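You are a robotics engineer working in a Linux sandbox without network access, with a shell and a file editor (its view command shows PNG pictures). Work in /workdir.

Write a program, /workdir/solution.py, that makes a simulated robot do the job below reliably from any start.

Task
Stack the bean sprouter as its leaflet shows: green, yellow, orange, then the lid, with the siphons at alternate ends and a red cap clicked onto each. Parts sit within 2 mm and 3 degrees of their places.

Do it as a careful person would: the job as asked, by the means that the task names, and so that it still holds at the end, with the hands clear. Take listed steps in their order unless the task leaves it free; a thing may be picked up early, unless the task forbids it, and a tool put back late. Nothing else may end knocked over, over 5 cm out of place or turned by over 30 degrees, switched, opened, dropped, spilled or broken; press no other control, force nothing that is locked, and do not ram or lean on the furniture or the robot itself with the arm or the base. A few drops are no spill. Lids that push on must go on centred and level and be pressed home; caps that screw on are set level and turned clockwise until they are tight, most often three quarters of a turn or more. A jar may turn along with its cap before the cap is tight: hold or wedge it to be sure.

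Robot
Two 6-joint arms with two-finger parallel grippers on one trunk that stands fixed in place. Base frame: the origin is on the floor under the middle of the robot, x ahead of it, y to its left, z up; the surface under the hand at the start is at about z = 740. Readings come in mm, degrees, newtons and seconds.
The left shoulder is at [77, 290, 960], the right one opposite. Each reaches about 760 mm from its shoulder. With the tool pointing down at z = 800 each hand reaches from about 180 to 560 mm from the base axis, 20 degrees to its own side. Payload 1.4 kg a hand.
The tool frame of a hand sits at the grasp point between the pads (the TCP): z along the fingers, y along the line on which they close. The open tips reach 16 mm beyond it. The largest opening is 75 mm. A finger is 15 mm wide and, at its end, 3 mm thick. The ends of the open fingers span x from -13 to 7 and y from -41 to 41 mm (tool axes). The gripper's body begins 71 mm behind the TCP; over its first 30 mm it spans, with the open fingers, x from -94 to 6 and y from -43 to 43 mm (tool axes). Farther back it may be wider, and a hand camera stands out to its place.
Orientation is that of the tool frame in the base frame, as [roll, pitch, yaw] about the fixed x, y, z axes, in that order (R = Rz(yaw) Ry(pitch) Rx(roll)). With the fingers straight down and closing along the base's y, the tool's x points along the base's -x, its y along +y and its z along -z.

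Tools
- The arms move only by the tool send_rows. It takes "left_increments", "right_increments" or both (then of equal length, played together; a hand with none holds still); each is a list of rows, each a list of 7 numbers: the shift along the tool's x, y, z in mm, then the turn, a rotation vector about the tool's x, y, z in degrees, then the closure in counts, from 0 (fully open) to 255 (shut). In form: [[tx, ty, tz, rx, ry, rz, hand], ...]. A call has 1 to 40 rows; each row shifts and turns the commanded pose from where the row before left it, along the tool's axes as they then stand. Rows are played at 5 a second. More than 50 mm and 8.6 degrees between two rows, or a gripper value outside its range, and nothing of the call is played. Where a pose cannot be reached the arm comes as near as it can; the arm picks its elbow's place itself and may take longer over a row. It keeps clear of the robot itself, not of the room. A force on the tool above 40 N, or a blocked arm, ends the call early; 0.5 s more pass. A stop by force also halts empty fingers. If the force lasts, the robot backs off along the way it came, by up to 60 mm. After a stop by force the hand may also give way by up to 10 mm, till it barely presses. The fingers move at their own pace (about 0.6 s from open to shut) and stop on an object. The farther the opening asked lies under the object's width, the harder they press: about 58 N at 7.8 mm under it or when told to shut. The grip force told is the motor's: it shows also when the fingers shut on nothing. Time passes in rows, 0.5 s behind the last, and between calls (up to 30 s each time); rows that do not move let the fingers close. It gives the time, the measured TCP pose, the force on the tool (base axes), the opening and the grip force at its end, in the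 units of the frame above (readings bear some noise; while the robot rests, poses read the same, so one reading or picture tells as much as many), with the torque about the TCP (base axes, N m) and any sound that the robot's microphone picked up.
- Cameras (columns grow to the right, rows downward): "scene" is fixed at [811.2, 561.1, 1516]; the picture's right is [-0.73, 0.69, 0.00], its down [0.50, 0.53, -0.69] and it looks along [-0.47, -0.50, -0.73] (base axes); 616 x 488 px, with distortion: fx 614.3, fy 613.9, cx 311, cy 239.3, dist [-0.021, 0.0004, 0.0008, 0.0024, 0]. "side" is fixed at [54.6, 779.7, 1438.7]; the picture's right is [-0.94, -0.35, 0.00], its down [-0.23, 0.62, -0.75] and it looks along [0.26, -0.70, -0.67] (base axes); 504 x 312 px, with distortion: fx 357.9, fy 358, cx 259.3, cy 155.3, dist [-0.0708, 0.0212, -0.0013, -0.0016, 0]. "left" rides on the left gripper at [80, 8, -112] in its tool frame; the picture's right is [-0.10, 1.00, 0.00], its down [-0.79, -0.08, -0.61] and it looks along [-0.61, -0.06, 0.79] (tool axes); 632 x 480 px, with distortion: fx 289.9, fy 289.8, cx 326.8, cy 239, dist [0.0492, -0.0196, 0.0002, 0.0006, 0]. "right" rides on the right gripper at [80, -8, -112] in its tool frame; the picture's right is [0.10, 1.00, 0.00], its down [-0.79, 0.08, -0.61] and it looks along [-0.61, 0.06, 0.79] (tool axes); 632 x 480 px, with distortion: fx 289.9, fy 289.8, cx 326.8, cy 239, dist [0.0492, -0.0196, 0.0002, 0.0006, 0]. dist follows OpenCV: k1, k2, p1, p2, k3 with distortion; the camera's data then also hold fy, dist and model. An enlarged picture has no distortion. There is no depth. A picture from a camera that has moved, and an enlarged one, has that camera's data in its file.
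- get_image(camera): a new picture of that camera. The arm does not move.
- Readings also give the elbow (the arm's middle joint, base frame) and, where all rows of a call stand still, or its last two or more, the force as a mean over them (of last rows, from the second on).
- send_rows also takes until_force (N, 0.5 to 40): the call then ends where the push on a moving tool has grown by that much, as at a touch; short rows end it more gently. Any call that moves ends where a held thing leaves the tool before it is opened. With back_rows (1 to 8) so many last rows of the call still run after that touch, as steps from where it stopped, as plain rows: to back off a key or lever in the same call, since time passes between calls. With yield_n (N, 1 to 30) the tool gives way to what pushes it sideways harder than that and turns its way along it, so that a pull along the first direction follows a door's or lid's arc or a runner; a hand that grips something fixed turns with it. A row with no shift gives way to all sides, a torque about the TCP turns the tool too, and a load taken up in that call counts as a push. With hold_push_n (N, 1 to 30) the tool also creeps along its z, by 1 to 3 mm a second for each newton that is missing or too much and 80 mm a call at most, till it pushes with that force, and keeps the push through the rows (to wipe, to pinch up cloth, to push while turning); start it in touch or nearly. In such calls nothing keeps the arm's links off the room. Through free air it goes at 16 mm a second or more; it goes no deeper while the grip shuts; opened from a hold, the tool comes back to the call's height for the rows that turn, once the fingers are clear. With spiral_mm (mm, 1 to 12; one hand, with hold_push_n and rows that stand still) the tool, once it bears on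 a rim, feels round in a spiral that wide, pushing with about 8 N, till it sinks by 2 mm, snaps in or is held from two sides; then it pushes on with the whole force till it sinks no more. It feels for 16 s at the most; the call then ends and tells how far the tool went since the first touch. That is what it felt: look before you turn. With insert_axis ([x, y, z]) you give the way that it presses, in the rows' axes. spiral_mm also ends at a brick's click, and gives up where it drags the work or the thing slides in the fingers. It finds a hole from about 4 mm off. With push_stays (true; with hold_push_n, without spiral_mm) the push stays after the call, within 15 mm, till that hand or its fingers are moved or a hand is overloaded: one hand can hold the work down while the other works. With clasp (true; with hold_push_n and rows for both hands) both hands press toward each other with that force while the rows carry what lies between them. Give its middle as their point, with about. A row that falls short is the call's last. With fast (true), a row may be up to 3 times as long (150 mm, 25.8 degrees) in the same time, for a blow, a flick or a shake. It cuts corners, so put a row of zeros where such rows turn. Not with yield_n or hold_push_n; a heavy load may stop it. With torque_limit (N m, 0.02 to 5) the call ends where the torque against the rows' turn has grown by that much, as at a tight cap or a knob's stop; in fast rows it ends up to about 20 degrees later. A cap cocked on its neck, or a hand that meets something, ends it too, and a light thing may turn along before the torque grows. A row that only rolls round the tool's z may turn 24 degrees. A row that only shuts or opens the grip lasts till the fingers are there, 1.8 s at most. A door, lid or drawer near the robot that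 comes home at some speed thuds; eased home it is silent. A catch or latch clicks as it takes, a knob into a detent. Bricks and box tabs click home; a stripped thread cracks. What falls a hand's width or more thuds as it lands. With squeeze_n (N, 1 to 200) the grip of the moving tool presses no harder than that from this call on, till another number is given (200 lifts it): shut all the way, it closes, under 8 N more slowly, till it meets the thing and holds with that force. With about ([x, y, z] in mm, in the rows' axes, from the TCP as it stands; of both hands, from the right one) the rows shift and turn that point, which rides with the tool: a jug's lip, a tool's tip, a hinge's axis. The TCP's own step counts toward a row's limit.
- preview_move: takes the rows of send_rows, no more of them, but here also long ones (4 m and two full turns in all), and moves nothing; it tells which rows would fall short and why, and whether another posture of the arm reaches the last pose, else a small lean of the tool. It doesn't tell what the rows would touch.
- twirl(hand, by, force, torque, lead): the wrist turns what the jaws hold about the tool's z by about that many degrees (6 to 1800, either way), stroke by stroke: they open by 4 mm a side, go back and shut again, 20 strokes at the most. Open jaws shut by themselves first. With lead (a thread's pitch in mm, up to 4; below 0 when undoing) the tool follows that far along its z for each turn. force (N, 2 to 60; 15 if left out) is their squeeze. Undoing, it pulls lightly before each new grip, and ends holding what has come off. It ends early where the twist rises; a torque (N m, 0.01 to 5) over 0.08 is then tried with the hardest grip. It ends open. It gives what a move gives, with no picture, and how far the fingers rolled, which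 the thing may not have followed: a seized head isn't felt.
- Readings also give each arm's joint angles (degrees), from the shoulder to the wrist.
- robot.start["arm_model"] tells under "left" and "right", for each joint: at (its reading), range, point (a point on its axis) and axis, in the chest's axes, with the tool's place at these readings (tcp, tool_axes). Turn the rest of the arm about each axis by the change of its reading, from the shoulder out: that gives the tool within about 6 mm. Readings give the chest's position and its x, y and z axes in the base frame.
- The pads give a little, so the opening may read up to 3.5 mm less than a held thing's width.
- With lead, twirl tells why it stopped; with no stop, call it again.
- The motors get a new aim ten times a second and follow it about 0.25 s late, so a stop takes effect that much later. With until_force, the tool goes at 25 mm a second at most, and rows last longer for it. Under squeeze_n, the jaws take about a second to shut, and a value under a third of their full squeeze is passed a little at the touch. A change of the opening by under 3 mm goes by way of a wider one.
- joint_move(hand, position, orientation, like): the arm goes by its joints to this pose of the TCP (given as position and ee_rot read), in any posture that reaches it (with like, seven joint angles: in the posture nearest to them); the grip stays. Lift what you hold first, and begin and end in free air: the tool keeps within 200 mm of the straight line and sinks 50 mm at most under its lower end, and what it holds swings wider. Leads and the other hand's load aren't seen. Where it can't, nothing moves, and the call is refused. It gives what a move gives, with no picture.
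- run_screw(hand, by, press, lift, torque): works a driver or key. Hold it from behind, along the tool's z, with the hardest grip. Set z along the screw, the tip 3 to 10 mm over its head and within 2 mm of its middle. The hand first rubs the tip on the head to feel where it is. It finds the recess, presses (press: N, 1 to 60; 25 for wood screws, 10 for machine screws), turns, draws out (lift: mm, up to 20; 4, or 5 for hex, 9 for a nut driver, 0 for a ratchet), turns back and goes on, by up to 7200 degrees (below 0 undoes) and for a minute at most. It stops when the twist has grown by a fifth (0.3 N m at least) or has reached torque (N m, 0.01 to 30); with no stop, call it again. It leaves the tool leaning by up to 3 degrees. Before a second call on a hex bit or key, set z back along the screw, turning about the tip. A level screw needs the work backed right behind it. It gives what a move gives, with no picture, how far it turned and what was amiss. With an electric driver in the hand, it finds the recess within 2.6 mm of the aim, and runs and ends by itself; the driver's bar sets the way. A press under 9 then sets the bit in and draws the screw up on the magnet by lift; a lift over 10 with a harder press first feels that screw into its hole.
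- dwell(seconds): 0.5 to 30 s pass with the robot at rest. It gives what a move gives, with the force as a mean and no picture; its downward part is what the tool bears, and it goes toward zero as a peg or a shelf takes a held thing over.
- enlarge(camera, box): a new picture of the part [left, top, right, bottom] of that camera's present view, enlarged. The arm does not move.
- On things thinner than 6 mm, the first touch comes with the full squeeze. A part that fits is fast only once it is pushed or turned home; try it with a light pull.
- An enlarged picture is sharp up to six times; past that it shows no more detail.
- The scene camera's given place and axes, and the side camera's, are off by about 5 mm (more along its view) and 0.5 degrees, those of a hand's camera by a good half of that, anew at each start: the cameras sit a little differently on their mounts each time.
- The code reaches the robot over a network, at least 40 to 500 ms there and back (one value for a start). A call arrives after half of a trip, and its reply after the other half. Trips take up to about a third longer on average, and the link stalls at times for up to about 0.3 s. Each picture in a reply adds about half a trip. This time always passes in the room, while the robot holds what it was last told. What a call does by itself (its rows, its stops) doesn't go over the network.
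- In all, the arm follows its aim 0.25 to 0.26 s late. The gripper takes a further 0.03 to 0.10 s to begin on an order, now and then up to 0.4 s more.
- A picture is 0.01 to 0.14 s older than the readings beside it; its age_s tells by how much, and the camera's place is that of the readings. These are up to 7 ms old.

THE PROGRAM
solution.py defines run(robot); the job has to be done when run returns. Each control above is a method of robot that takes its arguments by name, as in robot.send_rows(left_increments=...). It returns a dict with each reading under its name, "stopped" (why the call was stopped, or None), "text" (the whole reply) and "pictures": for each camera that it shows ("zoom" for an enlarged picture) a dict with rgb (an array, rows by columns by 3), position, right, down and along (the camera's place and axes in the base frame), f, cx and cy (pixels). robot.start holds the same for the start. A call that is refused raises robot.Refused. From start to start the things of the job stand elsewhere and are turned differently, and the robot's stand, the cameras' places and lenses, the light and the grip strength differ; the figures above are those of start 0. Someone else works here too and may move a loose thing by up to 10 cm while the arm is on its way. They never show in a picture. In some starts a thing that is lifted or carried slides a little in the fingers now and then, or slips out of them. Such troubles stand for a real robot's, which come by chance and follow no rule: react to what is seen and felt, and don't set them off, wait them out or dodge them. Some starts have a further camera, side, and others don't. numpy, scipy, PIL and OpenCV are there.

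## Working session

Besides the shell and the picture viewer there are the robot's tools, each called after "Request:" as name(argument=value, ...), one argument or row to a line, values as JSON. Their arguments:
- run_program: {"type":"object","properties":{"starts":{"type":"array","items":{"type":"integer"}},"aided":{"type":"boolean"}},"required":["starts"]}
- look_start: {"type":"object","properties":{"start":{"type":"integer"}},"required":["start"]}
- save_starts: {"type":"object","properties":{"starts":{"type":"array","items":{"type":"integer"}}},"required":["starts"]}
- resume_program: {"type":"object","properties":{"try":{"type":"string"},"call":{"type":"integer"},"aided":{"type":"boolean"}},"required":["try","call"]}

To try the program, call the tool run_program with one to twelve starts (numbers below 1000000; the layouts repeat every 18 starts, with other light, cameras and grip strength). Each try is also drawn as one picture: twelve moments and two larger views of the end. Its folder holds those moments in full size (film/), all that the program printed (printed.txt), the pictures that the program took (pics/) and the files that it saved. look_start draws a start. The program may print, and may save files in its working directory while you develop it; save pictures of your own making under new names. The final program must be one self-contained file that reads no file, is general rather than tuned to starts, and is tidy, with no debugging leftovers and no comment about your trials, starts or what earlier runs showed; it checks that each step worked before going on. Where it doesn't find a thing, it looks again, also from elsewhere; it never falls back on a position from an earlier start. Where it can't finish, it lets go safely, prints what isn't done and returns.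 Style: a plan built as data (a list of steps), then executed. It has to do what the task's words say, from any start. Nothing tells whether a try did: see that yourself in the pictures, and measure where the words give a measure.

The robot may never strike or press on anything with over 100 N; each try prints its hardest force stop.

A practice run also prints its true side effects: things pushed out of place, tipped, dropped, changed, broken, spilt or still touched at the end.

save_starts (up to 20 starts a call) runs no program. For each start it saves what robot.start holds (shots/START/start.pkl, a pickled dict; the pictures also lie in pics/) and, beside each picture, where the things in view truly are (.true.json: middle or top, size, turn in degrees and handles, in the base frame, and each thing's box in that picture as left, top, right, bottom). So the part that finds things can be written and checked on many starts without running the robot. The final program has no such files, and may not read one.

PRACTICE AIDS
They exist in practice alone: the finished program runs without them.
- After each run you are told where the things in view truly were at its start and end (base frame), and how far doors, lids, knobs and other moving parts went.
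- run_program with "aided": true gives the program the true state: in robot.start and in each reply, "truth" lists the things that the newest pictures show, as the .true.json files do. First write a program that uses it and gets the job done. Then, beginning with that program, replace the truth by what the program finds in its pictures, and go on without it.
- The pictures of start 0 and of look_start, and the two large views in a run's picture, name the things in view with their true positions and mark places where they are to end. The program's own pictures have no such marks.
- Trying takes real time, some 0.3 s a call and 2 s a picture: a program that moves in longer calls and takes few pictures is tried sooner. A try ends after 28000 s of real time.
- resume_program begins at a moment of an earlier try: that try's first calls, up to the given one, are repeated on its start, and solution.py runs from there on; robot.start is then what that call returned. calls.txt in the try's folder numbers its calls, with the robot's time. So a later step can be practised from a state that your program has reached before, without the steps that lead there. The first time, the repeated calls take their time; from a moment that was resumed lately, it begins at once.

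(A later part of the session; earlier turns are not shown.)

```bash
cd /workdir && wc -l dev/src/*.py && cat dev/src/00_head.py dev/src/10_geometry.py dev/src/20_vision.py
```

```text
   65 dev/src/00_head.py
   91 dev/src/10_geometry.py
  307 dev/src/20_vision.py
  172 dev/src/30_arm.py
  173 dev/src/40_belief.py
  204 dev/src/50_eyes.py
  152 dev/src/60_motion.py
  151 dev/src/70_planner.py
  251 dev/src/80_job.py
   65 dev/src/90_dev.py
 1631 total
"""Stacks the bean sprouter: three trays with their siphon caps, then the lid.

Lengths are in mm and angles in degrees; poses are 4 x 4 matrices.  A part's
frame lies in the middle of its underside, with x toward the siphon.
"""
import itertools
import math
from collections import namedtuple

import cv2
import numpy as np
from numpy.linalg import norm
from scipy import ndimage
from scipy.spatial.distance import cdist
from scipy.spatial.transform import Rotation

HANDS = ("left", "right")
TRAYS = ("green", "yellow", "orange")
CAPS = ("cap 1", "cap 2", "cap 3")
PARTS = TRAYS + ("dish", "lid") + CAPS

TABLE = 740.0
HALF = np.array([75.0, 55.0])
WALL = 3.0
FOOT = 8.0
FOOT_INSET = 5.2
DISH_FOOT = 4.0
TOP = {"green": 44.0, "yellow": 44.0, "orange": 44.0, "dish": 46.0, "lid": 11.0, "cap": 21.0}
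FLOOR = {"green": 11.0, "yellow": 11.0, "orange": 11.0, "dish": 8.0, "lid": 11.0}
HANDLE = np.array([25.0, 7.5, 32.0])
SIPHON = np.array([42.0, 0.0, 26.0])
CAP_RADIUS = 8.0
CAP_PROFILE = ((8.0, 0.0), (8.0, 18.5), (6.0, 21.0))
LEAFLET_WIDTH = 420.0
CELL = 4.0

OPEN = 75.0
FINGER_OUTLINE = ((-38.7, 0, -30), (-7.9, 0, 16), (5.8, 0, 16), (5.8, 2.8, 16), (5.8, 7.5, -10.6), (5.8, 21.5, -44))
CAP_SEAT = 12.0
HOVER = 36.0
ATTEMPTS = 8

Step = namedtuple("Step", "part base")
PLAN = [
    Step("green", "dish"),
    Step("cap", "green"),
    Step("yellow", "green"),
    Step("cap", "yellow"),
    Step("orange", "yellow"),
    Step("cap", "orange"),
    Step("lid", "orange"),
]

# Finger gaps: on the way in, on the part and after letting go.
Grip = namedtuple("Grip", "wide holding loose")
GRIPS = {"cap": Grip(34, 14.5, 26), "lid": Grip(40, 13.5, 28), **{tray: Grip(30, 2.4, 18) for tray in TRAYS}}


class Trouble(Exception):
    """Something went otherwise than planned."""


def kind_of(name):
    return name.split()[0]


# ---------------------------------------------------------------- geometry

def pose(R=np.eye(3), p=(0, 0, 0)):
    T = np.eye(4)
    T[:3, :3], T[:3, 3] = R, p
    return T


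def shift(x=0.0, y=0.0, z=0.0):
    return pose(p=(x, y, z))


def rotation(vector):
    return cv2.Rodrigues(np.radians(np.asarray(vector, float)))[0]


def rotvec(T):
    return Rotation.from_matrix(T[:3, :3]).as_rotvec(degrees=True)


def turn(x=0.0, y=0.0, z=0.0):
    return pose(rotation((x, y, z)))


def inv(T):
    return pose(T[:3, :3].T, -T[:3, :3].T @ T[:3, 3])


def apply(T, points):
    return np.asarray(points, float) @ T[:3, :3].T + T[:3, 3]


def from_vector(v):
    return pose(rotation(v[3:]), v[:3])


def to_vector(T):
    return np.concatenate([T[:3, 3], rotvec(T)])


def level(x, y, z, yaw):
    return pose(rotation((0, 0, yaw)), (x, y, z))


def yaw_of(T):
    return math.degrees(math.atan2(T[1, 0], T[0, 0]))


def tilt_of(T):
    return math.degrees(math.acos(np.clip(T[2, 2], -1, 1)))


def wrap(angle, period=360.0):
    return (angle + period / 2) % period - period / 2


def unit(v):
    return v / (norm(v, axis=-1, keepdims=True) + 1e-12)


def adjoint(T):
    """Carries a small motion (mm, degrees) from the frame T to its parent."""
    A = np.zeros((6, 6))
    A[:3, :3] = A[3:, 3:] = T[:3, :3]
    A[:3, 3:] = np.radians(np.cross(T[:3, 3], T[:3, :3].T).T)
    return A


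def spread(*sigmas):
    return np.diag(np.square(np.array(sigmas, float)))


def between(A, B, s):
    return pose(A[:3, :3] @ rotation(s * rotvec(inv(A) @ B)), (1 - s) * A[:3, 3] + s * B[:3, 3])


def hand_pose(position, yaw=0.0, lean=0.0):
    """Fingers down; the camera faces along yaw and the tips lean that way."""
    return level(*position, yaw) @ turn(y=180 - lean)


def ramp(value, low, high):
    return np.clip((value - low) / (high - low), 0, 1)


def straight(A, B, step):
    """Poses after A up to B, at most step mm and a few degrees apart."""
    count = math.ceil(max(norm(B[:3, 3] - A[:3, 3]) / step, norm(rotvec(inv(A) @ B)) / 5) - 1e-3)
    return [between(A, B, (i + 1) / count) for i in range(count)]


# ------------------------------------------------------------------ vision

Fit = namedtuple("Fit", "pose information support seen surprise")


class View:
    """A picture with its lens, the camera's pose and a mask of what is hidden."""

    def __init__(self, picture, camera=None):
        self.camera = camera
        self.rgb = picture["rgb"].astype(np.float32)
        self.size = np.array(self.rgb.shape[1::-1])
        self.focal = np.array([picture["f"], picture.get("fy", picture["f"])])
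        self.centre = np.array([picture["cx"], picture["cy"]]) - 0.5
        self.dist = np.array(picture.get("dist", np.zeros(5)), float)
        u, _, vt = np.linalg.svd(np.array([picture[k] for k in ("right", "down", "along")]).T)
        self.pose = pose(u @ vt, picture["position"])
        self.hidden = np.zeros(self.rgb.shape[:2], np.uint8)
        self.tones = {}

    def pixels(self, local):
        xy = np.clip(local[..., :2] / np.maximum(local[..., 2:], 1.0), -20, 20)
        x, y = xy[..., 0], xy[..., 1]
        k1, k2, p1, p2, k3 = self.dist
        r = np.minimum(x * x + y * y, 2.2)
        gain = 1 + r * (k1 + r * (k2 + r * k3))
        bent = np.stack([x * gain + 2 * p1 * x * y + p2 * (r + 2 * x * x),
                         y * gain + 2 * p2 * x * y + p1 * (r + 2 * y * y)], -1)
        return bent * self.focal + self.centre

    def project(self, points):
        return self.pixels(apply(inv(self.pose), points))

    def ray(self, pixel):
        flat = ((np.asarray(pixel, float) - self.centre) / self.focal).reshape(1, 1, 2)
        return self.pose[:3, :3] @ unit(np.append(cv2.undistortPoints(flat, np.eye(3), self.dist), 1))

    def on_plane(self, pixel, z):
        ray = self.ray(pixel)
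        return self.pose[:3, 3] + ray * (z - self.pose[2, 3]) / min(ray[2], -0.02)

    def scale(self, point):
        """Pixels to the millimetre at a point."""
        return self.focal[0] / max(apply(inv(self.pose), point)[2], 40.0)

    def sample(self, image, pixels, outside=0.0):
        flat = pixels.reshape(-1, pixels.shape[-2], 2).astype(np.float32)
        values = cv2.remap(image, flat, None, cv2.INTER_LINEAR, borderValue=outside)
        return values.reshape(pixels.shape[:-1] + image.shape[2:])

    def shows(self, pixels):
        return self.sample(self.hidden, pixels, 255) == 0

    def hide(self, points, margin=2.0):
        """Masks the convex hull of the points."""
        hull = cv2.convexHull(np.round(self.project(points)).astype(np.int32))
        cv2.fillConvexPoly(self.hidden, hull, 255)
        width = 2 * margin * self.scale(np.mean(points, 0))
        cv2.polylines(self.hidden, [hull], True, 255, int(np.clip(width, 1, 200)))

    def tone(self, kind):
        """A picture that is near 1 on a part's colour and near 0 on the table."""
        if kind not in self.tones:
            red, green, blue = np.log(cv2.GaussianBlur(self.rgb, (0, 0), 0.6) + 6).transpose(2, 0, 1)
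            a, b = red - green, green - blue
            if kind == "green":
                tone = ramp(-a, -0.05, 0.3) * ramp(b, -0.05, 0.12)
            elif kind == "yellow":
                tone = ramp(b - a, 0.08, 0.5) * ramp(a, -0.15, 0.0) * ramp(a, 0.6, 0.4)
            elif kind == "orange":
                tone = ramp(a + 0.4 * b, 0.35, 0.95) * ramp(a, 0.25, 0.42) * ramp(a - b, 0.55, 0.3)
            elif kind == "cap":
                tone = ramp(a - b, 0.12, 0.55) * ramp(a, 0.2, 0.45)
            elif kind == "fingers":
                tone = ramp(np.maximum(red, green), 5.0, 4.0) * ramp(np.hypot(a, b), 0.6, 0.15)
            else:
                tone = ramp(blue, 3.7, 5.3) * ramp(np.hypot(a, b), 0.45, 0.1)
            self.tones[kind] = tone.astype(np.float32)
        return self.tones[kind]


def corners(kind, grow=0.0):
    half = (np.full(2, CAP_RADIUS) if kind == "cap" else HALF) + grow
    return np.array(list(itertools.product((-half[0], half[0]), (-half[1], half[1]), (0, TOP[kind]))))


def box_edges(kind, eye, step=4.0):
    """Edge samples seen from the eye: points, tangents, outward ways, whether on the outline, weights."""
    top, bottom = TOP[kind], DISH_FOOT if kind == "dish" else FOOT
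    up = np.array([0.0, 0.0, 1.0])
    edges = []

    def add(middle, tangent, half, outward, outline, weight=1.0):
        count = max(int(2 * half / step), 2)
        points = middle + np.linspace(-half, half, count)[:, None] * tangent
        edges.append([points] + [np.repeat([v], count, 0) for v in (tangent, outward, outline, weight)])

    normals = np.array([[1.0, 0, 0], [0, 1, 0], [-1, 0, 0], [0, -1, 0]])
    facing = [eye @ n > HALF[i % 2] for i, n in enumerate(normals)]
    for i, n in enumerate(normals):
        along, out, half = normals[(i + 1) % 4], HALF[i % 2], HALF[(i + 1) % 2]
        slope = (eye @ n - out) / max(eye[2] - top, 1.0)
        if facing[i]:
            lowest = n * out + up * bottom if slope * bottom < FOOT_INSET else n * (out - FOOT_INSET)
            add(lowest, along, half - 6, n - up, True, 0.7 if kind == "lid" else 0.4)
            if kind != "lid" and slope > 0.1:
                add(n * out + up * top, along, half - 3, n, False, 0.7)
        else:
            add(n * out + up * top, along, half - 3, n + up, True)
        if kind != "lid":
            add(n * (out - WALL) + up * top, along, half - 7, -n, False, 0.7)
            if facing[i] != facing[(i + 1) % 4]:
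                add(n * out + along * half + up * (top + bottom) / 2, up, (top - bottom) / 2 - 3, n + along, True, 0.5)
    return [np.concatenate(column) for column in zip(*edges)]


def cap_edges(kind, eye):
    """Samples of a cap's outline, in the form of box_edges."""
    up = np.array([0.0, 0.0, 1.0])
    ahead = math.atan2(eye[1], eye[0])
    angles = ahead + np.radians(np.arange(3, 360, 6))
    radial = np.stack([np.cos(angles), np.sin(angles), 0 * angles], 1)
    faces = [0 * radial - up, radial, radial + 0.8 * up, 0 * radial + up]
    edges = []
    for (radius, height), lower, upper in zip(CAP_PROFILE, faces, faces[1:]):
        points = radius * radial + height * up
        on = np.sum((eye - points) * lower, 1) * np.sum((eye - points) * upper, 1) < 0
        edges.append([points[on], np.cross(up, radial)[on], (lower + upper)[on]])
    if norm(eye[:2]) > 2 * CAP_RADIUS:
        for side in (-1, 1):
            angle = ahead + side * math.acos(CAP_RADIUS / norm(eye[:2]))
            out = np.tile([math.cos(angle), math.sin(angle), 0], (20, 1))
            edges.append([CAP_RADIUS * out + np.linspace(1, 17, 20)[:, None] * up, 0 * out + up, out])
    points, tangents, outward = (np.concatenate(column) for column in zip(*edges))
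    return points, tangents, outward, np.ones(len(points), bool), np.ones(len(points))


def cap_rests():
    """The ways in which a cap may rest on a point: upright, on its head, on its side."""
    lying = [level(0, 0, CAP_RADIUS, yaw) @ turn(y=90) @ shift(z=-TOP["cap"] / 2) for yaw in range(0, 360, 30)]
    return [pose(), shift(z=TOP["cap"]) @ turn(y=180)] + lying


def finger_edges(kind, eye):
    """Samples of the open fingers' outline as the hand's own camera sees it, in the form of box_edges."""
    edges = []
    for side in (-1, 1):
        outline = (np.array(FINGER_OUTLINE) + (0, OPEN / 2, 0)) * (1, side, 1)
        for a, b in zip(outline, outline[1:]):
            points = a + np.linspace(0.15, 0.85, 12)[:, None] * (b - a)
            edges.append([points, 0 * points + unit(b - a), side * unit(np.cross(b - a, points - eye))])
    points, tangents, outward = (np.concatenate(column) for column in zip(*edges))
    return points, tangents, outward, np.ones(len(points), bool), np.ones(len(points))


def measure_edges(view, kind, pixels, normals, outline, reach):
    """For each sample: how far along its normal the picture's edge lies, and how clear it is."""
    fine = reach <= 4
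    pitch = 0.5 if fine else max(1.0, reach / 20)
    pad = 4
    count = int(math.ceil(reach / pitch))
    steps = np.arange(-count - pad, count + pad + 1) * pitch
    tangents = normals[:, ::-1] * (1, -1)
    lines = pixels[:, None] + steps[None, :, None] * normals[:, None]
    strips = [lines + side * tangents[:, None] for side in (-1.5, 0, 1.5)]
    tone = np.mean([view.sample(view.tone(kind), s) for s in strips], 0)
    free = ndimage.minimum_filter1d(view.shows(lines), 2 * pad + 1, axis=1)[:, pad:-pad]
    fall = ndimage.correlate1d(tone, np.r_[np.ones(pad), 0, -np.ones(pad)] / pad, axis=1)[:, pad:-pad]
    steps = steps[pad:-pad]
    if fine:
        colour = np.mean([view.sample(view.rgb, s) for s in strips], 0)
        slope = (colour[:, pad - 1:-pad - 1] - colour[:, pad + 1:-pad + 1]) / (colour.mean((1, 2), keepdims=True) + 20)
        score = np.where(outline[:, None], norm(slope, axis=2) * ramp(fall, 0.0, 0.12), 1.7 * slope.mean(2))
        low, high = 0.03, 0.12
    else:
        score, low, high = fall * outline[:, None], 0.05, 0.25
    best = np.argmax(score * free * (1 - 0.4 * (steps / reach) ** 2), 1)
    inner = np.clip(best, 1, len(steps) - 2)
    rows = np.arange(len(best))
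    before, peak, after = (score[rows, inner + k] for k in (-1, 0, 1))
    offset = steps[inner] + pitch * np.clip(0.5 * (before - after) / np.minimum(before - 2 * peak + after, -1e-6), -1, 1)
    clarity = ramp(peak, low, high) * (best == inner) * free[rows, inner - 1] * free[rows, inner + 1]
    return offset, clarity, free[:, count]


def fit_pose(view, kind, guess, doubt, start, reach, blocks=(), balls=np.zeros((0, 4))):
    """Fits the edges within reach mm of start, for a part expected at guess with the covariance doubt."""
    edges = {"cap": cap_edges, "fingers": finger_edges}.get(kind, box_edges)
    camera = inv(view.pose)
    prior = np.linalg.inv(doubt + 1e-6 * np.eye(6))
    scale = view.scale(apply(start, (0, 0, TOP.get(kind, 0))))
    widest = float(np.clip(reach * scale, 5, 90))
    schedule = list(np.geomspace(widest, 5, 2 + int(math.log(widest / 5, 1.5)))) + [3, 2.5, 2.5]
    T = start
    for width in schedule:
        local = camera @ T
        points, tangents, outward, outline, weight = edges(kind, inv(local)[:3, 3])
        pixels = view.pixels(apply(local, points))
        flow = np.stack([view.pixels(apply(local, points + 0.1 * e)) - pixels for e in np.eye(3)], -1) * 10
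        normals = unit(np.einsum("nij,nj->ni", flow, tangents))[:, ::-1] * (1, -1)
        normals *= np.sign(np.einsum("ni,nij,nj->n", normals, flow, outward))[:, None]
        offset, clarity, free = measure_edges(view, kind, pixels, normals, outline, width)
        free &= in_sight(view.pose[:3, 3], apply(T, points), blocks, balls)
        push = np.einsum("ni,nij->nj", normals, flow)
        J = np.hstack([push, np.radians(np.cross(points, push))])
        drift = to_vector(inv(guess) @ T)
        noise = max(math.hypot(1.2, scale * (0.15 if kind == "cap" else 0.8)), width / 2.5)
        step = np.zeros(6)
        for tolerance in (0.8, 0.5, 0.3, 0.25, 0.2):
            miss = offset - J @ step
            w = weight * clarity * free / (1 + (miss / (tolerance * width)) ** 2) / noise ** 2
            information = J.T @ (w[:, None] * J)
            step = np.linalg.solve(information + prior, J.T @ (w * offset) - prior @ drift)
        T = T @ from_vector(step)
    hit = (np.abs(offset - J @ step) < max(0.8, (0.35 if kind == "cap" else 0.55) * scale ** 0.75)) & (clarity > 0.2)
    view.debug = (pixels, normals, offset, hit, free, points, outline, offset - J @ step, push)  # DEV
    counted = np.where(outline, 1.0, 0.4)
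    support = (counted * hit)[free].sum() / max(counted[free].sum(), 1.0)
    return Fit(T, information, support, free.mean(), math.sqrt(drift @ prior @ drift))


def plan_view(view, image, z, yaw=0.0):
    """The picture laid on the plane at height z, on a grid turned by yaw, and the grid's points."""
    steps = np.arange(-640, 641, CELL)
    grid = np.stack(np.meshgrid(steps, steps, indexing="ij") + (np.zeros((len(steps),) * 2),), -1)
    points = apply(level(450, 50, z, yaw), grid)
    pixels = view.project(points)
    return view.sample(image, pixels), view.shows(pixels), points


def turned(image, yaw):
    middle = (image.shape[0] - 1) / 2
    return cv2.warpAffine(image.astype(np.float32), cv2.getRotationMatrix2D((middle, middle), -yaw, 1), image.shape)


def box_candidates(view, kind, z, count=4):
    """The level poses at height z whose outlines best match the part's colour."""
    planes = [plan_view(view, view.tone(kind), z + h) for h in (TOP[kind], FOOT)]
    points = planes[0][2]
    middle = points.mean((0, 1))
    steps = points[:, 0, 0] - middle[0]
    cells = np.round(HALF / CELL).astype(int)
    yaws = np.arange(0, 180, 5.0)
    scores = []
    for yaw in yaws:
        eye = apply(turn(z=-yaw), view.pose[:3, 3] - middle)
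        top, bottom = (turned(np.where(seen, tone, np.nan), yaw) for tone, seen, _ in planes)
        score = 0
        for axis, sign in itertools.product((0, 1), (-1, 1)):
            facing = np.expand_dims(sign * (eye[axis] - steps) > 0, 1 - axis)
            tone = np.where(facing, bottom, top)
            fall = np.nan_to_num(ramp(np.roll(tone, sign, axis) - np.roll(tone, -sign, axis), 0.04, 0.25), nan=0.25)
            fall = ndimage.uniform_filter1d(ndimage.maximum_filter1d(fall, 3, axis) + fall, 2 * cells[1 - axis], 1 - axis)
            score = score + np.roll(fall, -sign * cells[axis], axis) / 8
        filled = cv2.blur(np.nan_to_num(ramp(top, 0.05, 0.3), nan=0.3), tuple(2 * cells[::-1]))
        scores.append(turned(score * ramp(filled, 0.3, 0.85), -yaw))
    best = np.max(scores, 0) * (points[..., 0] > 130) * (points[..., 0] < 800)
    peaks = np.argwhere((best == ndimage.maximum_filter(best, 17)) & (best > 0.3))
    peaks = sorted(map(tuple, peaks), key=lambda cell: -best[cell])[:count]
    return [level(*points[cell][:2], z, yaws[np.argmax([s[cell] for s in scores])]) for cell in peaks]


def red_spots(view):
    """The middle pixel and the area of each red patch."""
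    mask = ndimage.binary_closing(view.tone("cap") > 0.55) & (view.hidden == 0)
    _, _, stats, middles = cv2.connectedComponentsWithStats(mask.astype(np.uint8))
    return [(middle, area) for middle, area in zip(middles[1:], stats[1:, cv2.CC_STAT_AREA]) if area >= 12]


def siphon_contrast(view, T):
    """How much whiter the picture is where the tray at T has its siphon than all round it."""
    angles = np.radians(np.arange(0, 360, 30))
    ring = np.stack([np.cos(angles), np.sin(angles), 0 * angles], 1)
    middles = SIPHON + np.vstack([[0, 0, 0], 1.5 * ring])[:, None]
    white = np.log(view.rgb.min(2) + 20)
    inner, outer = (view.sample(white, view.project(apply(T, middles + r * ring))) for r in (1.5, 8.5))
    return float((inner.mean(1) - np.percentile(outer, 80, axis=1)).max())


def leaflet_foot(view):
    """The middle of the leaflet's lower edge, with x away from the robot, and how well it matches."""
    red, green, _ = np.log(cv2.GaussianBlur(view.rgb, (0, 0), 0.6) + 6).transpose(2, 0, 1)
    half = round(LEAFLET_WIDTH / 2 / CELL)
    best = (None, 0.0)
    for yaw in np.arange(-15, 15.1, 1.5):
        colour, seen, points = plan_view(view, np.dstack([red - green, green]), TABLE, yaw)
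        warmth = np.where(seen & (colour[..., 1] > 3.6), colour[..., 0], np.nan)
        step = ramp(np.roll(warmth, 2, 0) - np.roll(warmth, -1, 0), 0.04, 0.13)
        edge = np.nan_to_num(step * ramp(np.roll(warmth, 4, 0), 0.1, 0.17), nan=0.35)
        along = ndimage.uniform_filter1d(edge, 2 * half, 1)
        beside = ndimage.uniform_filter1d(edge, 10, 1)
        score = along - 0.08 * (np.roll(beside, half + 6, 1) + np.roll(beside, -half - 6, 1))
        score *= (points[..., 0] > 450) & (points[..., 0] < 950) & (np.abs(points[..., 1] - 80) < 300)
        cell = np.unravel_index(np.argmax(score), score.shape)
        if score[cell] > best[1]:
            best = (level(*points[cell], yaw), float(score[cell]))
    return best


def finger_hulls(gap):
    """Convex pieces of the hand as its own camera sees it: both fingertips first."""
    sections = [[(x, y, z) for x, y in ((front, 0), (front, thick), (back, 0))]
                for z, front, back, thick in ((16, 3, -7, 3), (-10, 6, -28, 6.5), (-44, 6, -66, 22), (-66, 6, -90, 29))]
    fingers = [(np.array(a + b) + (0, gap / 2, 0)) * (1, side, 1)
               for a, b in zip(sections, sections[1:]) for side in (-1, 1)]
    return fingers + [np.array(list(itertools.product((6, -40), (-70, 70), (-62, -100))))]
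```

```bash
cd /workdir && cat dev/src/30_arm.py dev/src/40_belief.py
```

```text
# ------------------------------------------------------ arms and their shapes

class Arm:
    """One arm: a turning base, three pitching joints, a wrist swing and the tool's roll."""

    def __init__(self, start, hand):
        model = start["arm_model"][hand]
        chest = pose(np.array(start["chest axes"]).T, start["chest position"])
        self.moving = [i for i, (low, high) in enumerate(model["range"]) if high > low]
        self.at = np.array(model["at"])[self.moving]
        self.limits = np.array(model["range"])[self.moving]
        self.points = apply(chest, np.array(model["point"])[self.moving])
        self.axes = unit(np.array(model["axis"])[self.moving] @ chest[:3, :3].T)
        self.home = chest @ pose(Rotation.from_matrix(np.array(model["tool_axes"]).T).as_matrix(), model["tcp"])
        self.base = self.points[0]
        wrist = self.points[5] + self.axes[5] * ((self.points[4] - self.points[5]) @ self.axes[5])
        self.wrist = apply(inv(self.home), wrist)
        self.shoulder = np.array([norm(self.points[1, :2] - self.base[:2]), self.points[1, 2]])
        self.links = norm(np.diff(np.vstack([self.points[1:4], wrist]), axis=0), axis=1)
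        swing = np.cross(self.home[:3, 2], self.axes[1]) @ self.axes[4]
        self.signs = np.sign([self.axes[0, 2], 1, 1, 1, swing, self.axes[5] @ self.home[:3, 2]])
        self.zero = self.at - self.signs * self.solve(self.home)[0]
        self.hand, self.opening = hand, OPEN
        self.read(start)

    def read(self, reply):
        R = Rotation.from_euler("xyz", reply[self.hand + "_ee_rot"], degrees=True).as_matrix()
        self.reading, self.gap = pose(R, reply[self.hand + "_position"]), reply[self.hand + "_finger_gap"]
        self.joints = self.inverse(self.reading)
        self.residue = inv(self.forward(self.joints)) @ self.reading

    def forward(self, joints):
        T = np.eye(4)
        for axis, point, angle in zip(self.axes, self.points, joints - self.at):
            R = rotation(axis * angle)
            T = T @ pose(R, point - R @ point)
        return T @ self.home

    def solve(self, T):
        """For one or many poses: the links' angles, and the places of shoulder, elbow and wrist."""
        up = np.array([0.0, 0.0, 1.0])
        wrist = T[..., :3, :3] @ self.wrist + T[..., :3, 3]
        out = unit((wrist - self.base) * (1, 1, 0))
        across, along = np.cross(up, out), T[..., :3, 2]
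        swing = np.sum(along * across, -1)
        last = unit(along - swing[..., None] * across)
        shoulder = self.base * (1, 1, 0) + out * self.shoulder[0] + up * self.shoulder[1]
        knuckle = wrist - self.links[2] * last
        span = knuckle - shoulder
        a, b, c = self.links[0], self.links[1], norm(span, axis=-1)
        bend = np.arccos(np.clip((c * c - a * a - b * b) / (2 * a * b), -1, 1))
        upper = np.arctan2(np.sum(span * out, -1), span[..., 2]) - np.arctan2(b * np.sin(bend), a + b * np.cos(bend))
        pitch = np.arctan2(np.sum(last * out, -1), last[..., 2]) % (2 * np.pi)
        roll = np.arctan2(np.sum(T[..., :3, 0] * across, -1), np.sum(T[..., :3, 1] * across, -1))
        angles = [np.arctan2(out[..., 1], out[..., 0]), upper, bend, pitch - upper - bend, np.arcsin(swing), roll]
        elbow = shoulder + a * (out * np.sin(upper)[..., None] + up * np.cos(upper)[..., None])
        return np.degrees(np.stack(angles, -1)), np.stack([shoulder, elbow, knuckle], -2)

    def inverse(self, T):
        return self.zero + self.signs * self.solve(T)[0]

    def bent(self, T, offsets):
        """Where the tool at T gets when each joint is turned by its offset."""
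        joints = self.inverse(T)
        return self.forward(joints + offsets) @ inv(self.forward(joints)) @ T

    def margin(self, T, offsets):
        """Degrees left to the nearest joint limit, with the elbow kept a little bent."""
        joints = self.inverse(T) - offsets
        return np.minimum(joints - self.limits[:, 0] - (0, 0, 16, 0, 0, 0), self.limits[:, 1] - joints).min(-1)

    def balls(self, poses, gap):
        """Balls (x, y, z, radius) that cover the hand and the arm at each of the poses."""
        poses = np.reshape(poses, (-1, 4, 4))
        shoulder, elbow, knuckle = self.solve(poses)[1].transpose(1, 0, 2)
        links = [a + (b - a) * s for a, b in ((shoulder, elbow), (elbow, knuckle)) for s in (0.4, 0.7, 1)]
        links = np.dstack([np.stack(links, 1), np.tile([45, 45, 55, 45, 50, 55], (len(poses), 1))])
        return np.hstack([place_balls(poses, hand_balls(gap)), links])

    def arc(self, A, B):
        """Poses from A to B that swing about the base and turn the hand the way its joint allows."""
        ends = []
        for T in (A, B):
            x, y, z = apply(T, self.wrist) - self.base
            bearing = math.degrees(math.atan2(y, x))
            yaw = math.degrees(math.atan2(-T[0, 1], T[1, 1]))
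            ends.append((np.array([bearing, math.hypot(x, y), z, bearing + wrap(yaw - bearing)]), turn(z=-yaw) @ T))
        (a, rest_a), (b, rest_b) = ends
        turning = max(abs(b[3] - a[3]), norm(rotvec(inv(rest_a) @ rest_b)))
        poses = []
        for s in np.linspace(0, 1, 2 + int(max(norm(B[:3, 3] - A[:3, 3]) / 25, turning / 6)))[1:]:
            bearing, radius, z, yaw = a + (b - a) * s
            R = (turn(z=yaw) @ between(rest_a, rest_b, s))[:3, :3]
            poses.append(pose(R, self.base + apply(turn(z=bearing), (radius, 0, z)) - R @ self.wrist))
        return poses


def hand_balls(gap):
    finger = [(x, y, z, r) for z, xs, y, r in ((13, (3, -5), 2, 3), (4, (2, -5, -12), 3, 4),
                                               (-8, (1, -11, -22), 4.5, 5.5), (-24, (-2, -17, -32), 8, 9),
                                               (-48, (-8, -32, -58), 13, 15)) for x in xs]
    balls = [(x, side * (gap / 2 + y), z, r) for x, y, z, r in finger for side in (-1, 1)]
    balls += [(x, y, -82, 25) for x in (-17, -44, -71) for y in (-24, 24)]
    balls += [(-44, 0, -125, 36), (-44, 0, -175, 58), (10, 0, -120, 14), (48, 0, -120, 14), (88, 0, -122, 26)]
    return np.array(balls, float)


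def part_balls(kind):
    if kind == "cap":
        return np.array([(0, 0, z, CAP_RADIUS + 1) for z in (7, 14)], float)
    grid = itertools.product(np.linspace(-1, 1, 9) * HALF[0], np.linspace(-1, 1, 7) * HALF[1], (0, TOP[kind]), [0])
    return np.array([ball for ball in grid if ball[2] == 0 or (np.abs(ball[:2]) == HALF).any()])


def lowest(kind, T):
    if kind == "cap":
        return min(T[2, 3] + height * T[2, 2] - radius * norm(T[2, :2]) for radius, height in CAP_PROFILE)
    return apply(T, corners(kind))[:, 2].min()


def place_balls(poses, balls):
    centres = np.einsum("nij,mj->nmi", poses[:, :3, :3], balls[:, :3]) + poses[:, None, :3, 3]
    return np.dstack([centres, np.tile(balls[:, 3], (len(poses), 1))])


def part_blocks(kind, T, solid=False):
    """A part as blocks, each a pose with half sizes."""
    (x, y), top = HALF, TOP[kind]
    if kind == "cap":
        blocks = [((0, 0, top / 2), (CAP_RADIUS - 1, CAP_RADIUS - 1, top / 2))]
    elif kind == "lid":
        blocks = [((0, 0, top / 2), (x, y, top / 2)), ((0, 0, HANDLE[2] / 2), (*HANDLE[:2], HANDLE[2] / 2))]
    elif solid:
        blocks = [((0, 0, top / 2), (x, y, top / 2))]
    else:
        blocks = [((0, 0, FLOOR[kind] / 2), (x, y, FLOOR[kind] / 2))]
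        for side in (-1, 1):
            blocks += [((side * (x - WALL / 2), 0, top / 2), (WALL / 2, y, top / 2)),
                       ((0, side * (y - WALL / 2), top / 2), (x, WALL / 2, top / 2))]
    return [(T @ shift(*centre), np.array(half)) for centre, half in blocks]


def clearance(balls, blocks):
    """The least distance from each set of balls to the blocks."""
    least = np.full(balls.shape[:-2], 1e3)
    for T, half in blocks:
        beyond = np.abs(apply(inv(T), balls[..., :3])) - half
        distance = norm(np.maximum(beyond, 0), axis=-1) + np.minimum(beyond.max(-1), 0)
        least = np.minimum(least, (distance - balls[..., 3]).min(-1))
    return least


def ball_clearance(balls, others):
    others = others.reshape(-1, 4)
    distance = cdist(balls.reshape(-1, 4)[:, :3], others[:, :3]) - others[:, 3]
    return (distance.min(1).reshape(balls.shape[:-1]) - balls[..., 3]).min(-1)


def in_sight(eye, points, blocks, balls):
    """Which of the points no block or ball hides from the eye."""
    way = unit(points - eye)
    length = norm(points - eye, axis=1) - 3
    nearest = np.clip(way @ (balls[:, :3] - eye).T, 0, length[:, None])
    clear = (norm(eye + nearest[..., None] * way[:, None] - balls[:, :3], axis=2) > balls[:, 3] + 2).all(1)
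    for T, half in blocks:
        origin, slope = apply(inv(T), eye), way @ T[:3, :3] + 1e-9
        low, high = (-half - origin) / slope, (half - origin) / slope
        enter, leave = np.minimum(low, high).max(1), np.maximum(low, high).min(1)
        clear &= (enter > leave) | (enter > length) | (leave < 0)
    return clear


# ------------------------------------------------------ what is believed where

class Belief:
    """A Kalman filter over named poses and joint vectors, each with six freedoms."""

    def __init__(self):
        self.mean, self.span, self.covariance = {}, {}, np.zeros((0, 0))

    def set(self, name, value, covariance):
        if name not in self.span:
            self.span[name] = slice(len(self.covariance), len(self.covariance) + 6)
            self.covariance = np.pad(self.covariance, (0, 6))
        self.replace(name, value, np.zeros((6, len(self.covariance))))
        self.loosen(name, covariance)

    def loosen(self, name, covariance):
        self.covariance[self.span[name], self.span[name]] += covariance

    def replace(self, name, value, J):
        """Gives an entry a new value that depends on the old state with the slope J."""
        span = self.span[name]
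        self.mean[name] = value
        self.covariance[span] = J @ self.covariance
        self.covariance[:, span] = self.covariance @ J.T

    def fade(self, name, kept, sigmas):
        """Keeps a share of a vector and draws the rest anew."""
        J = np.zeros((6, len(self.covariance)))
        J[:, self.span[name]] = np.diag(kept)
        self.replace(name, kept * self.mean[name], J)
        self.loosen(name, spread(*sigmas) * (1 - kept ** 2))

    def stepped(self, name, step):
        value = self.mean[name]
        return value @ from_vector(step) if value.ndim == 2 else value + step

    def slope(self, function, names, mean):
        back = inv(function(mean))
        J = np.zeros((6, len(self.covariance)))
        for name, i in itertools.product(names, range(6)):
            step = 0.01 * np.eye(6)[i]
            value = mean[name] @ from_vector(step) if mean[name].ndim == 2 else mean[name] + step
            J[:, self.span[name].start + i] = 100 * to_vector(back @ function({**mean, name: value}))
        return J

    def doubt(self, function, names):
        J = self.slope(function, names, self.mean)
        return J @ self.covariance @ J.T

    def update(self, function, names, fitted, information, noise):
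        """Takes in a pose that was fitted with this belief's doubt, plus the noise, as its prior."""
        mean, step = self.mean, np.zeros(len(self.covariance))
        for _ in range(3):
            J = self.slope(function, names, mean)
            before = J @ self.covariance @ J.T + noise
            gain = np.linalg.solve(before, J @ self.covariance).T
            step = gain @ (to_vector(inv(function(mean)) @ fitted) + J @ step)
            mean = {name: self.stepped(name, step[span]) for name, span in self.span.items()}
            if np.abs(step).max() < 0.5:
                break
        after = np.linalg.inv(np.linalg.inv(before) + information)
        covariance = self.covariance - gain @ (before - after) @ gain.T
        self.mean, self.covariance = mean, (covariance + covariance.T) / 2


class World:
    """The arms, the cameras and the parts.  The arms' true angles are learnt from the pictures."""

    PLAY = (0.15, 0.08, 0.08, 0.12, 0.2, 0.2)

    def __init__(self, start):
        self.arms = {hand: Arm(start, hand) for hand in HANDS}
        self.belief = Belief()
        self.parent = {}
        self.known = set()
        self.covered = set()
        self.base_of = {}
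        self.leaflet = None
        self.clicked = False
        for camera, picture in start["pictures"].items():
            T = View(picture).pose
            if camera in HANDS:
                self.parent[camera + " camera"] = camera
                self.belief.set(camera + " camera", inv(self.arms[camera].reading) @ T, spread(2, 2, 3.5, 0.3, 0.3, 0.3))
                self.belief.set(camera + " offsets", np.zeros(6), spread(1.5, 1.5, 1.5, 2.5, 2.5, 2.5))
                self.belief.set(camera + " play", np.zeros(6), spread(*self.PLAY))
            else:
                self.belief.set(camera + " camera", T, spread(5, 5, 9, 0.5, 0.5, 0.5))

    def frame(self, name, mean=None):
        """The believed pose of a hand's tool, a camera or a part."""
        mean = mean or self.belief.mean
        if name in HANDS:
            arm = self.arms[name]
            return arm.forward(arm.joints + mean[name + " offsets"] + mean[name + " play"]) @ arm.residue
        return self.frame(self.parent[name], mean) @ mean[name] if name in self.parent else mean[name]

    def sources(self, name):
        if name in HANDS:
            return {name + " offsets", name + " play"}
        return {name} | (self.sources(self.parent[name]) if name in self.parent else set())

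    def relation(self, origin, name):
        """The pose of a frame in another (None is the base) as a function of the state, and what it depends on."""
        if origin is None:
            return lambda mean: self.frame(name, mean), self.sources(name)
        return lambda mean: inv(self.frame(origin, mean)) @ self.frame(name, mean), self.sources(origin) ^ self.sources(name)

    def offsets(self, hand):
        return self.belief.mean[hand + " offsets"] + self.belief.mean[hand + " play"]

    def listen(self, reply):
        self.clicked |= any(sound in str(reply.get("heard")) for sound in ("snap", "click"))

    def note(self, reply):
        """Takes in new readings; the farther an arm went, the less is known of its errors."""
        self.listen(reply)
        for hand, arm in self.arms.items():
            before = arm.joints
            arm.read(reply)
            moved = np.abs(arm.joints - before)
            self.belief.loosen(hand + " offsets", spread(0.015, 0.02, 0.025, 0.03, 0.03, 0.03) * moved.sum())
            self.belief.fade(hand + " play", np.exp(-moved - 0.05 * moved.sum()), self.PLAY)

    def attach(self, name, hand):
        """From now on the part rides with the hand, or with None stays where it is."""
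        function, names = self.relation(hand, name)
        mean = self.belief.mean
        self.belief.replace(name, function(mean), self.belief.slope(function, names, mean))
        self.parent.pop(name, None)
        if hand:
            self.parent[name] = hand

    def load(self, hand):
        return next((name for name in PARTS if self.parent.get(name) == hand), None)

    def slack(self, name, across, up, tilt, yaw):
        """A covariance for a part, given about the vertical."""
        A = adjoint(pose(self.frame(name)[:3, :3].T))
        return A @ spread(across, across, up, tilt, tilt, yaw) @ A.T

    def loosen(self, name, *sigmas):
        self.belief.loosen(name, self.slack(name, *sigmas))

    def in_view(self):
        return [name for name in PARTS if name in self.known and name not in self.covered]

    def leaflet_block(self):
        """The leaflets lean back; while they haven't been seen, they count as close behind the dish."""
        foot = self.leaflet
        if foot is None:
            foot = level(self.frame("dish")[0, 3] + 110 if "dish" in self.known else 550, 200, TABLE, 0)
        return foot @ turn(y=30) @ shift(20, LEAFLET_WIDTH / 2 - 590, 155), np.array([22, 600, 160])

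    def blocks(self, without=(), solid=False):
        """The leaflets, the robot's own stand and the parts."""
        blocks = [self.leaflet_block(), (shift(10, 0, 832), np.array([155, 435, 35]))]
        for name in self.in_view():
            if name not in without:
                T = self.frame(name)
                blocks += part_blocks(kind_of(name), T, solid)
                if self.base_of.get(name) in self.covered:
                    under = (T[2, 3] - TABLE) / 2
                    blocks.append((T @ shift(z=-under), np.append(HALF, under)))
        return blocks

    def balls(self, hand):
        return self.arms[hand].balls(self.frame(hand), self.arms[hand].gap)[0]

    def margin(self, hand, poses):
        return self.arms[hand].margin(np.asarray(poses), self.offsets(hand))
```

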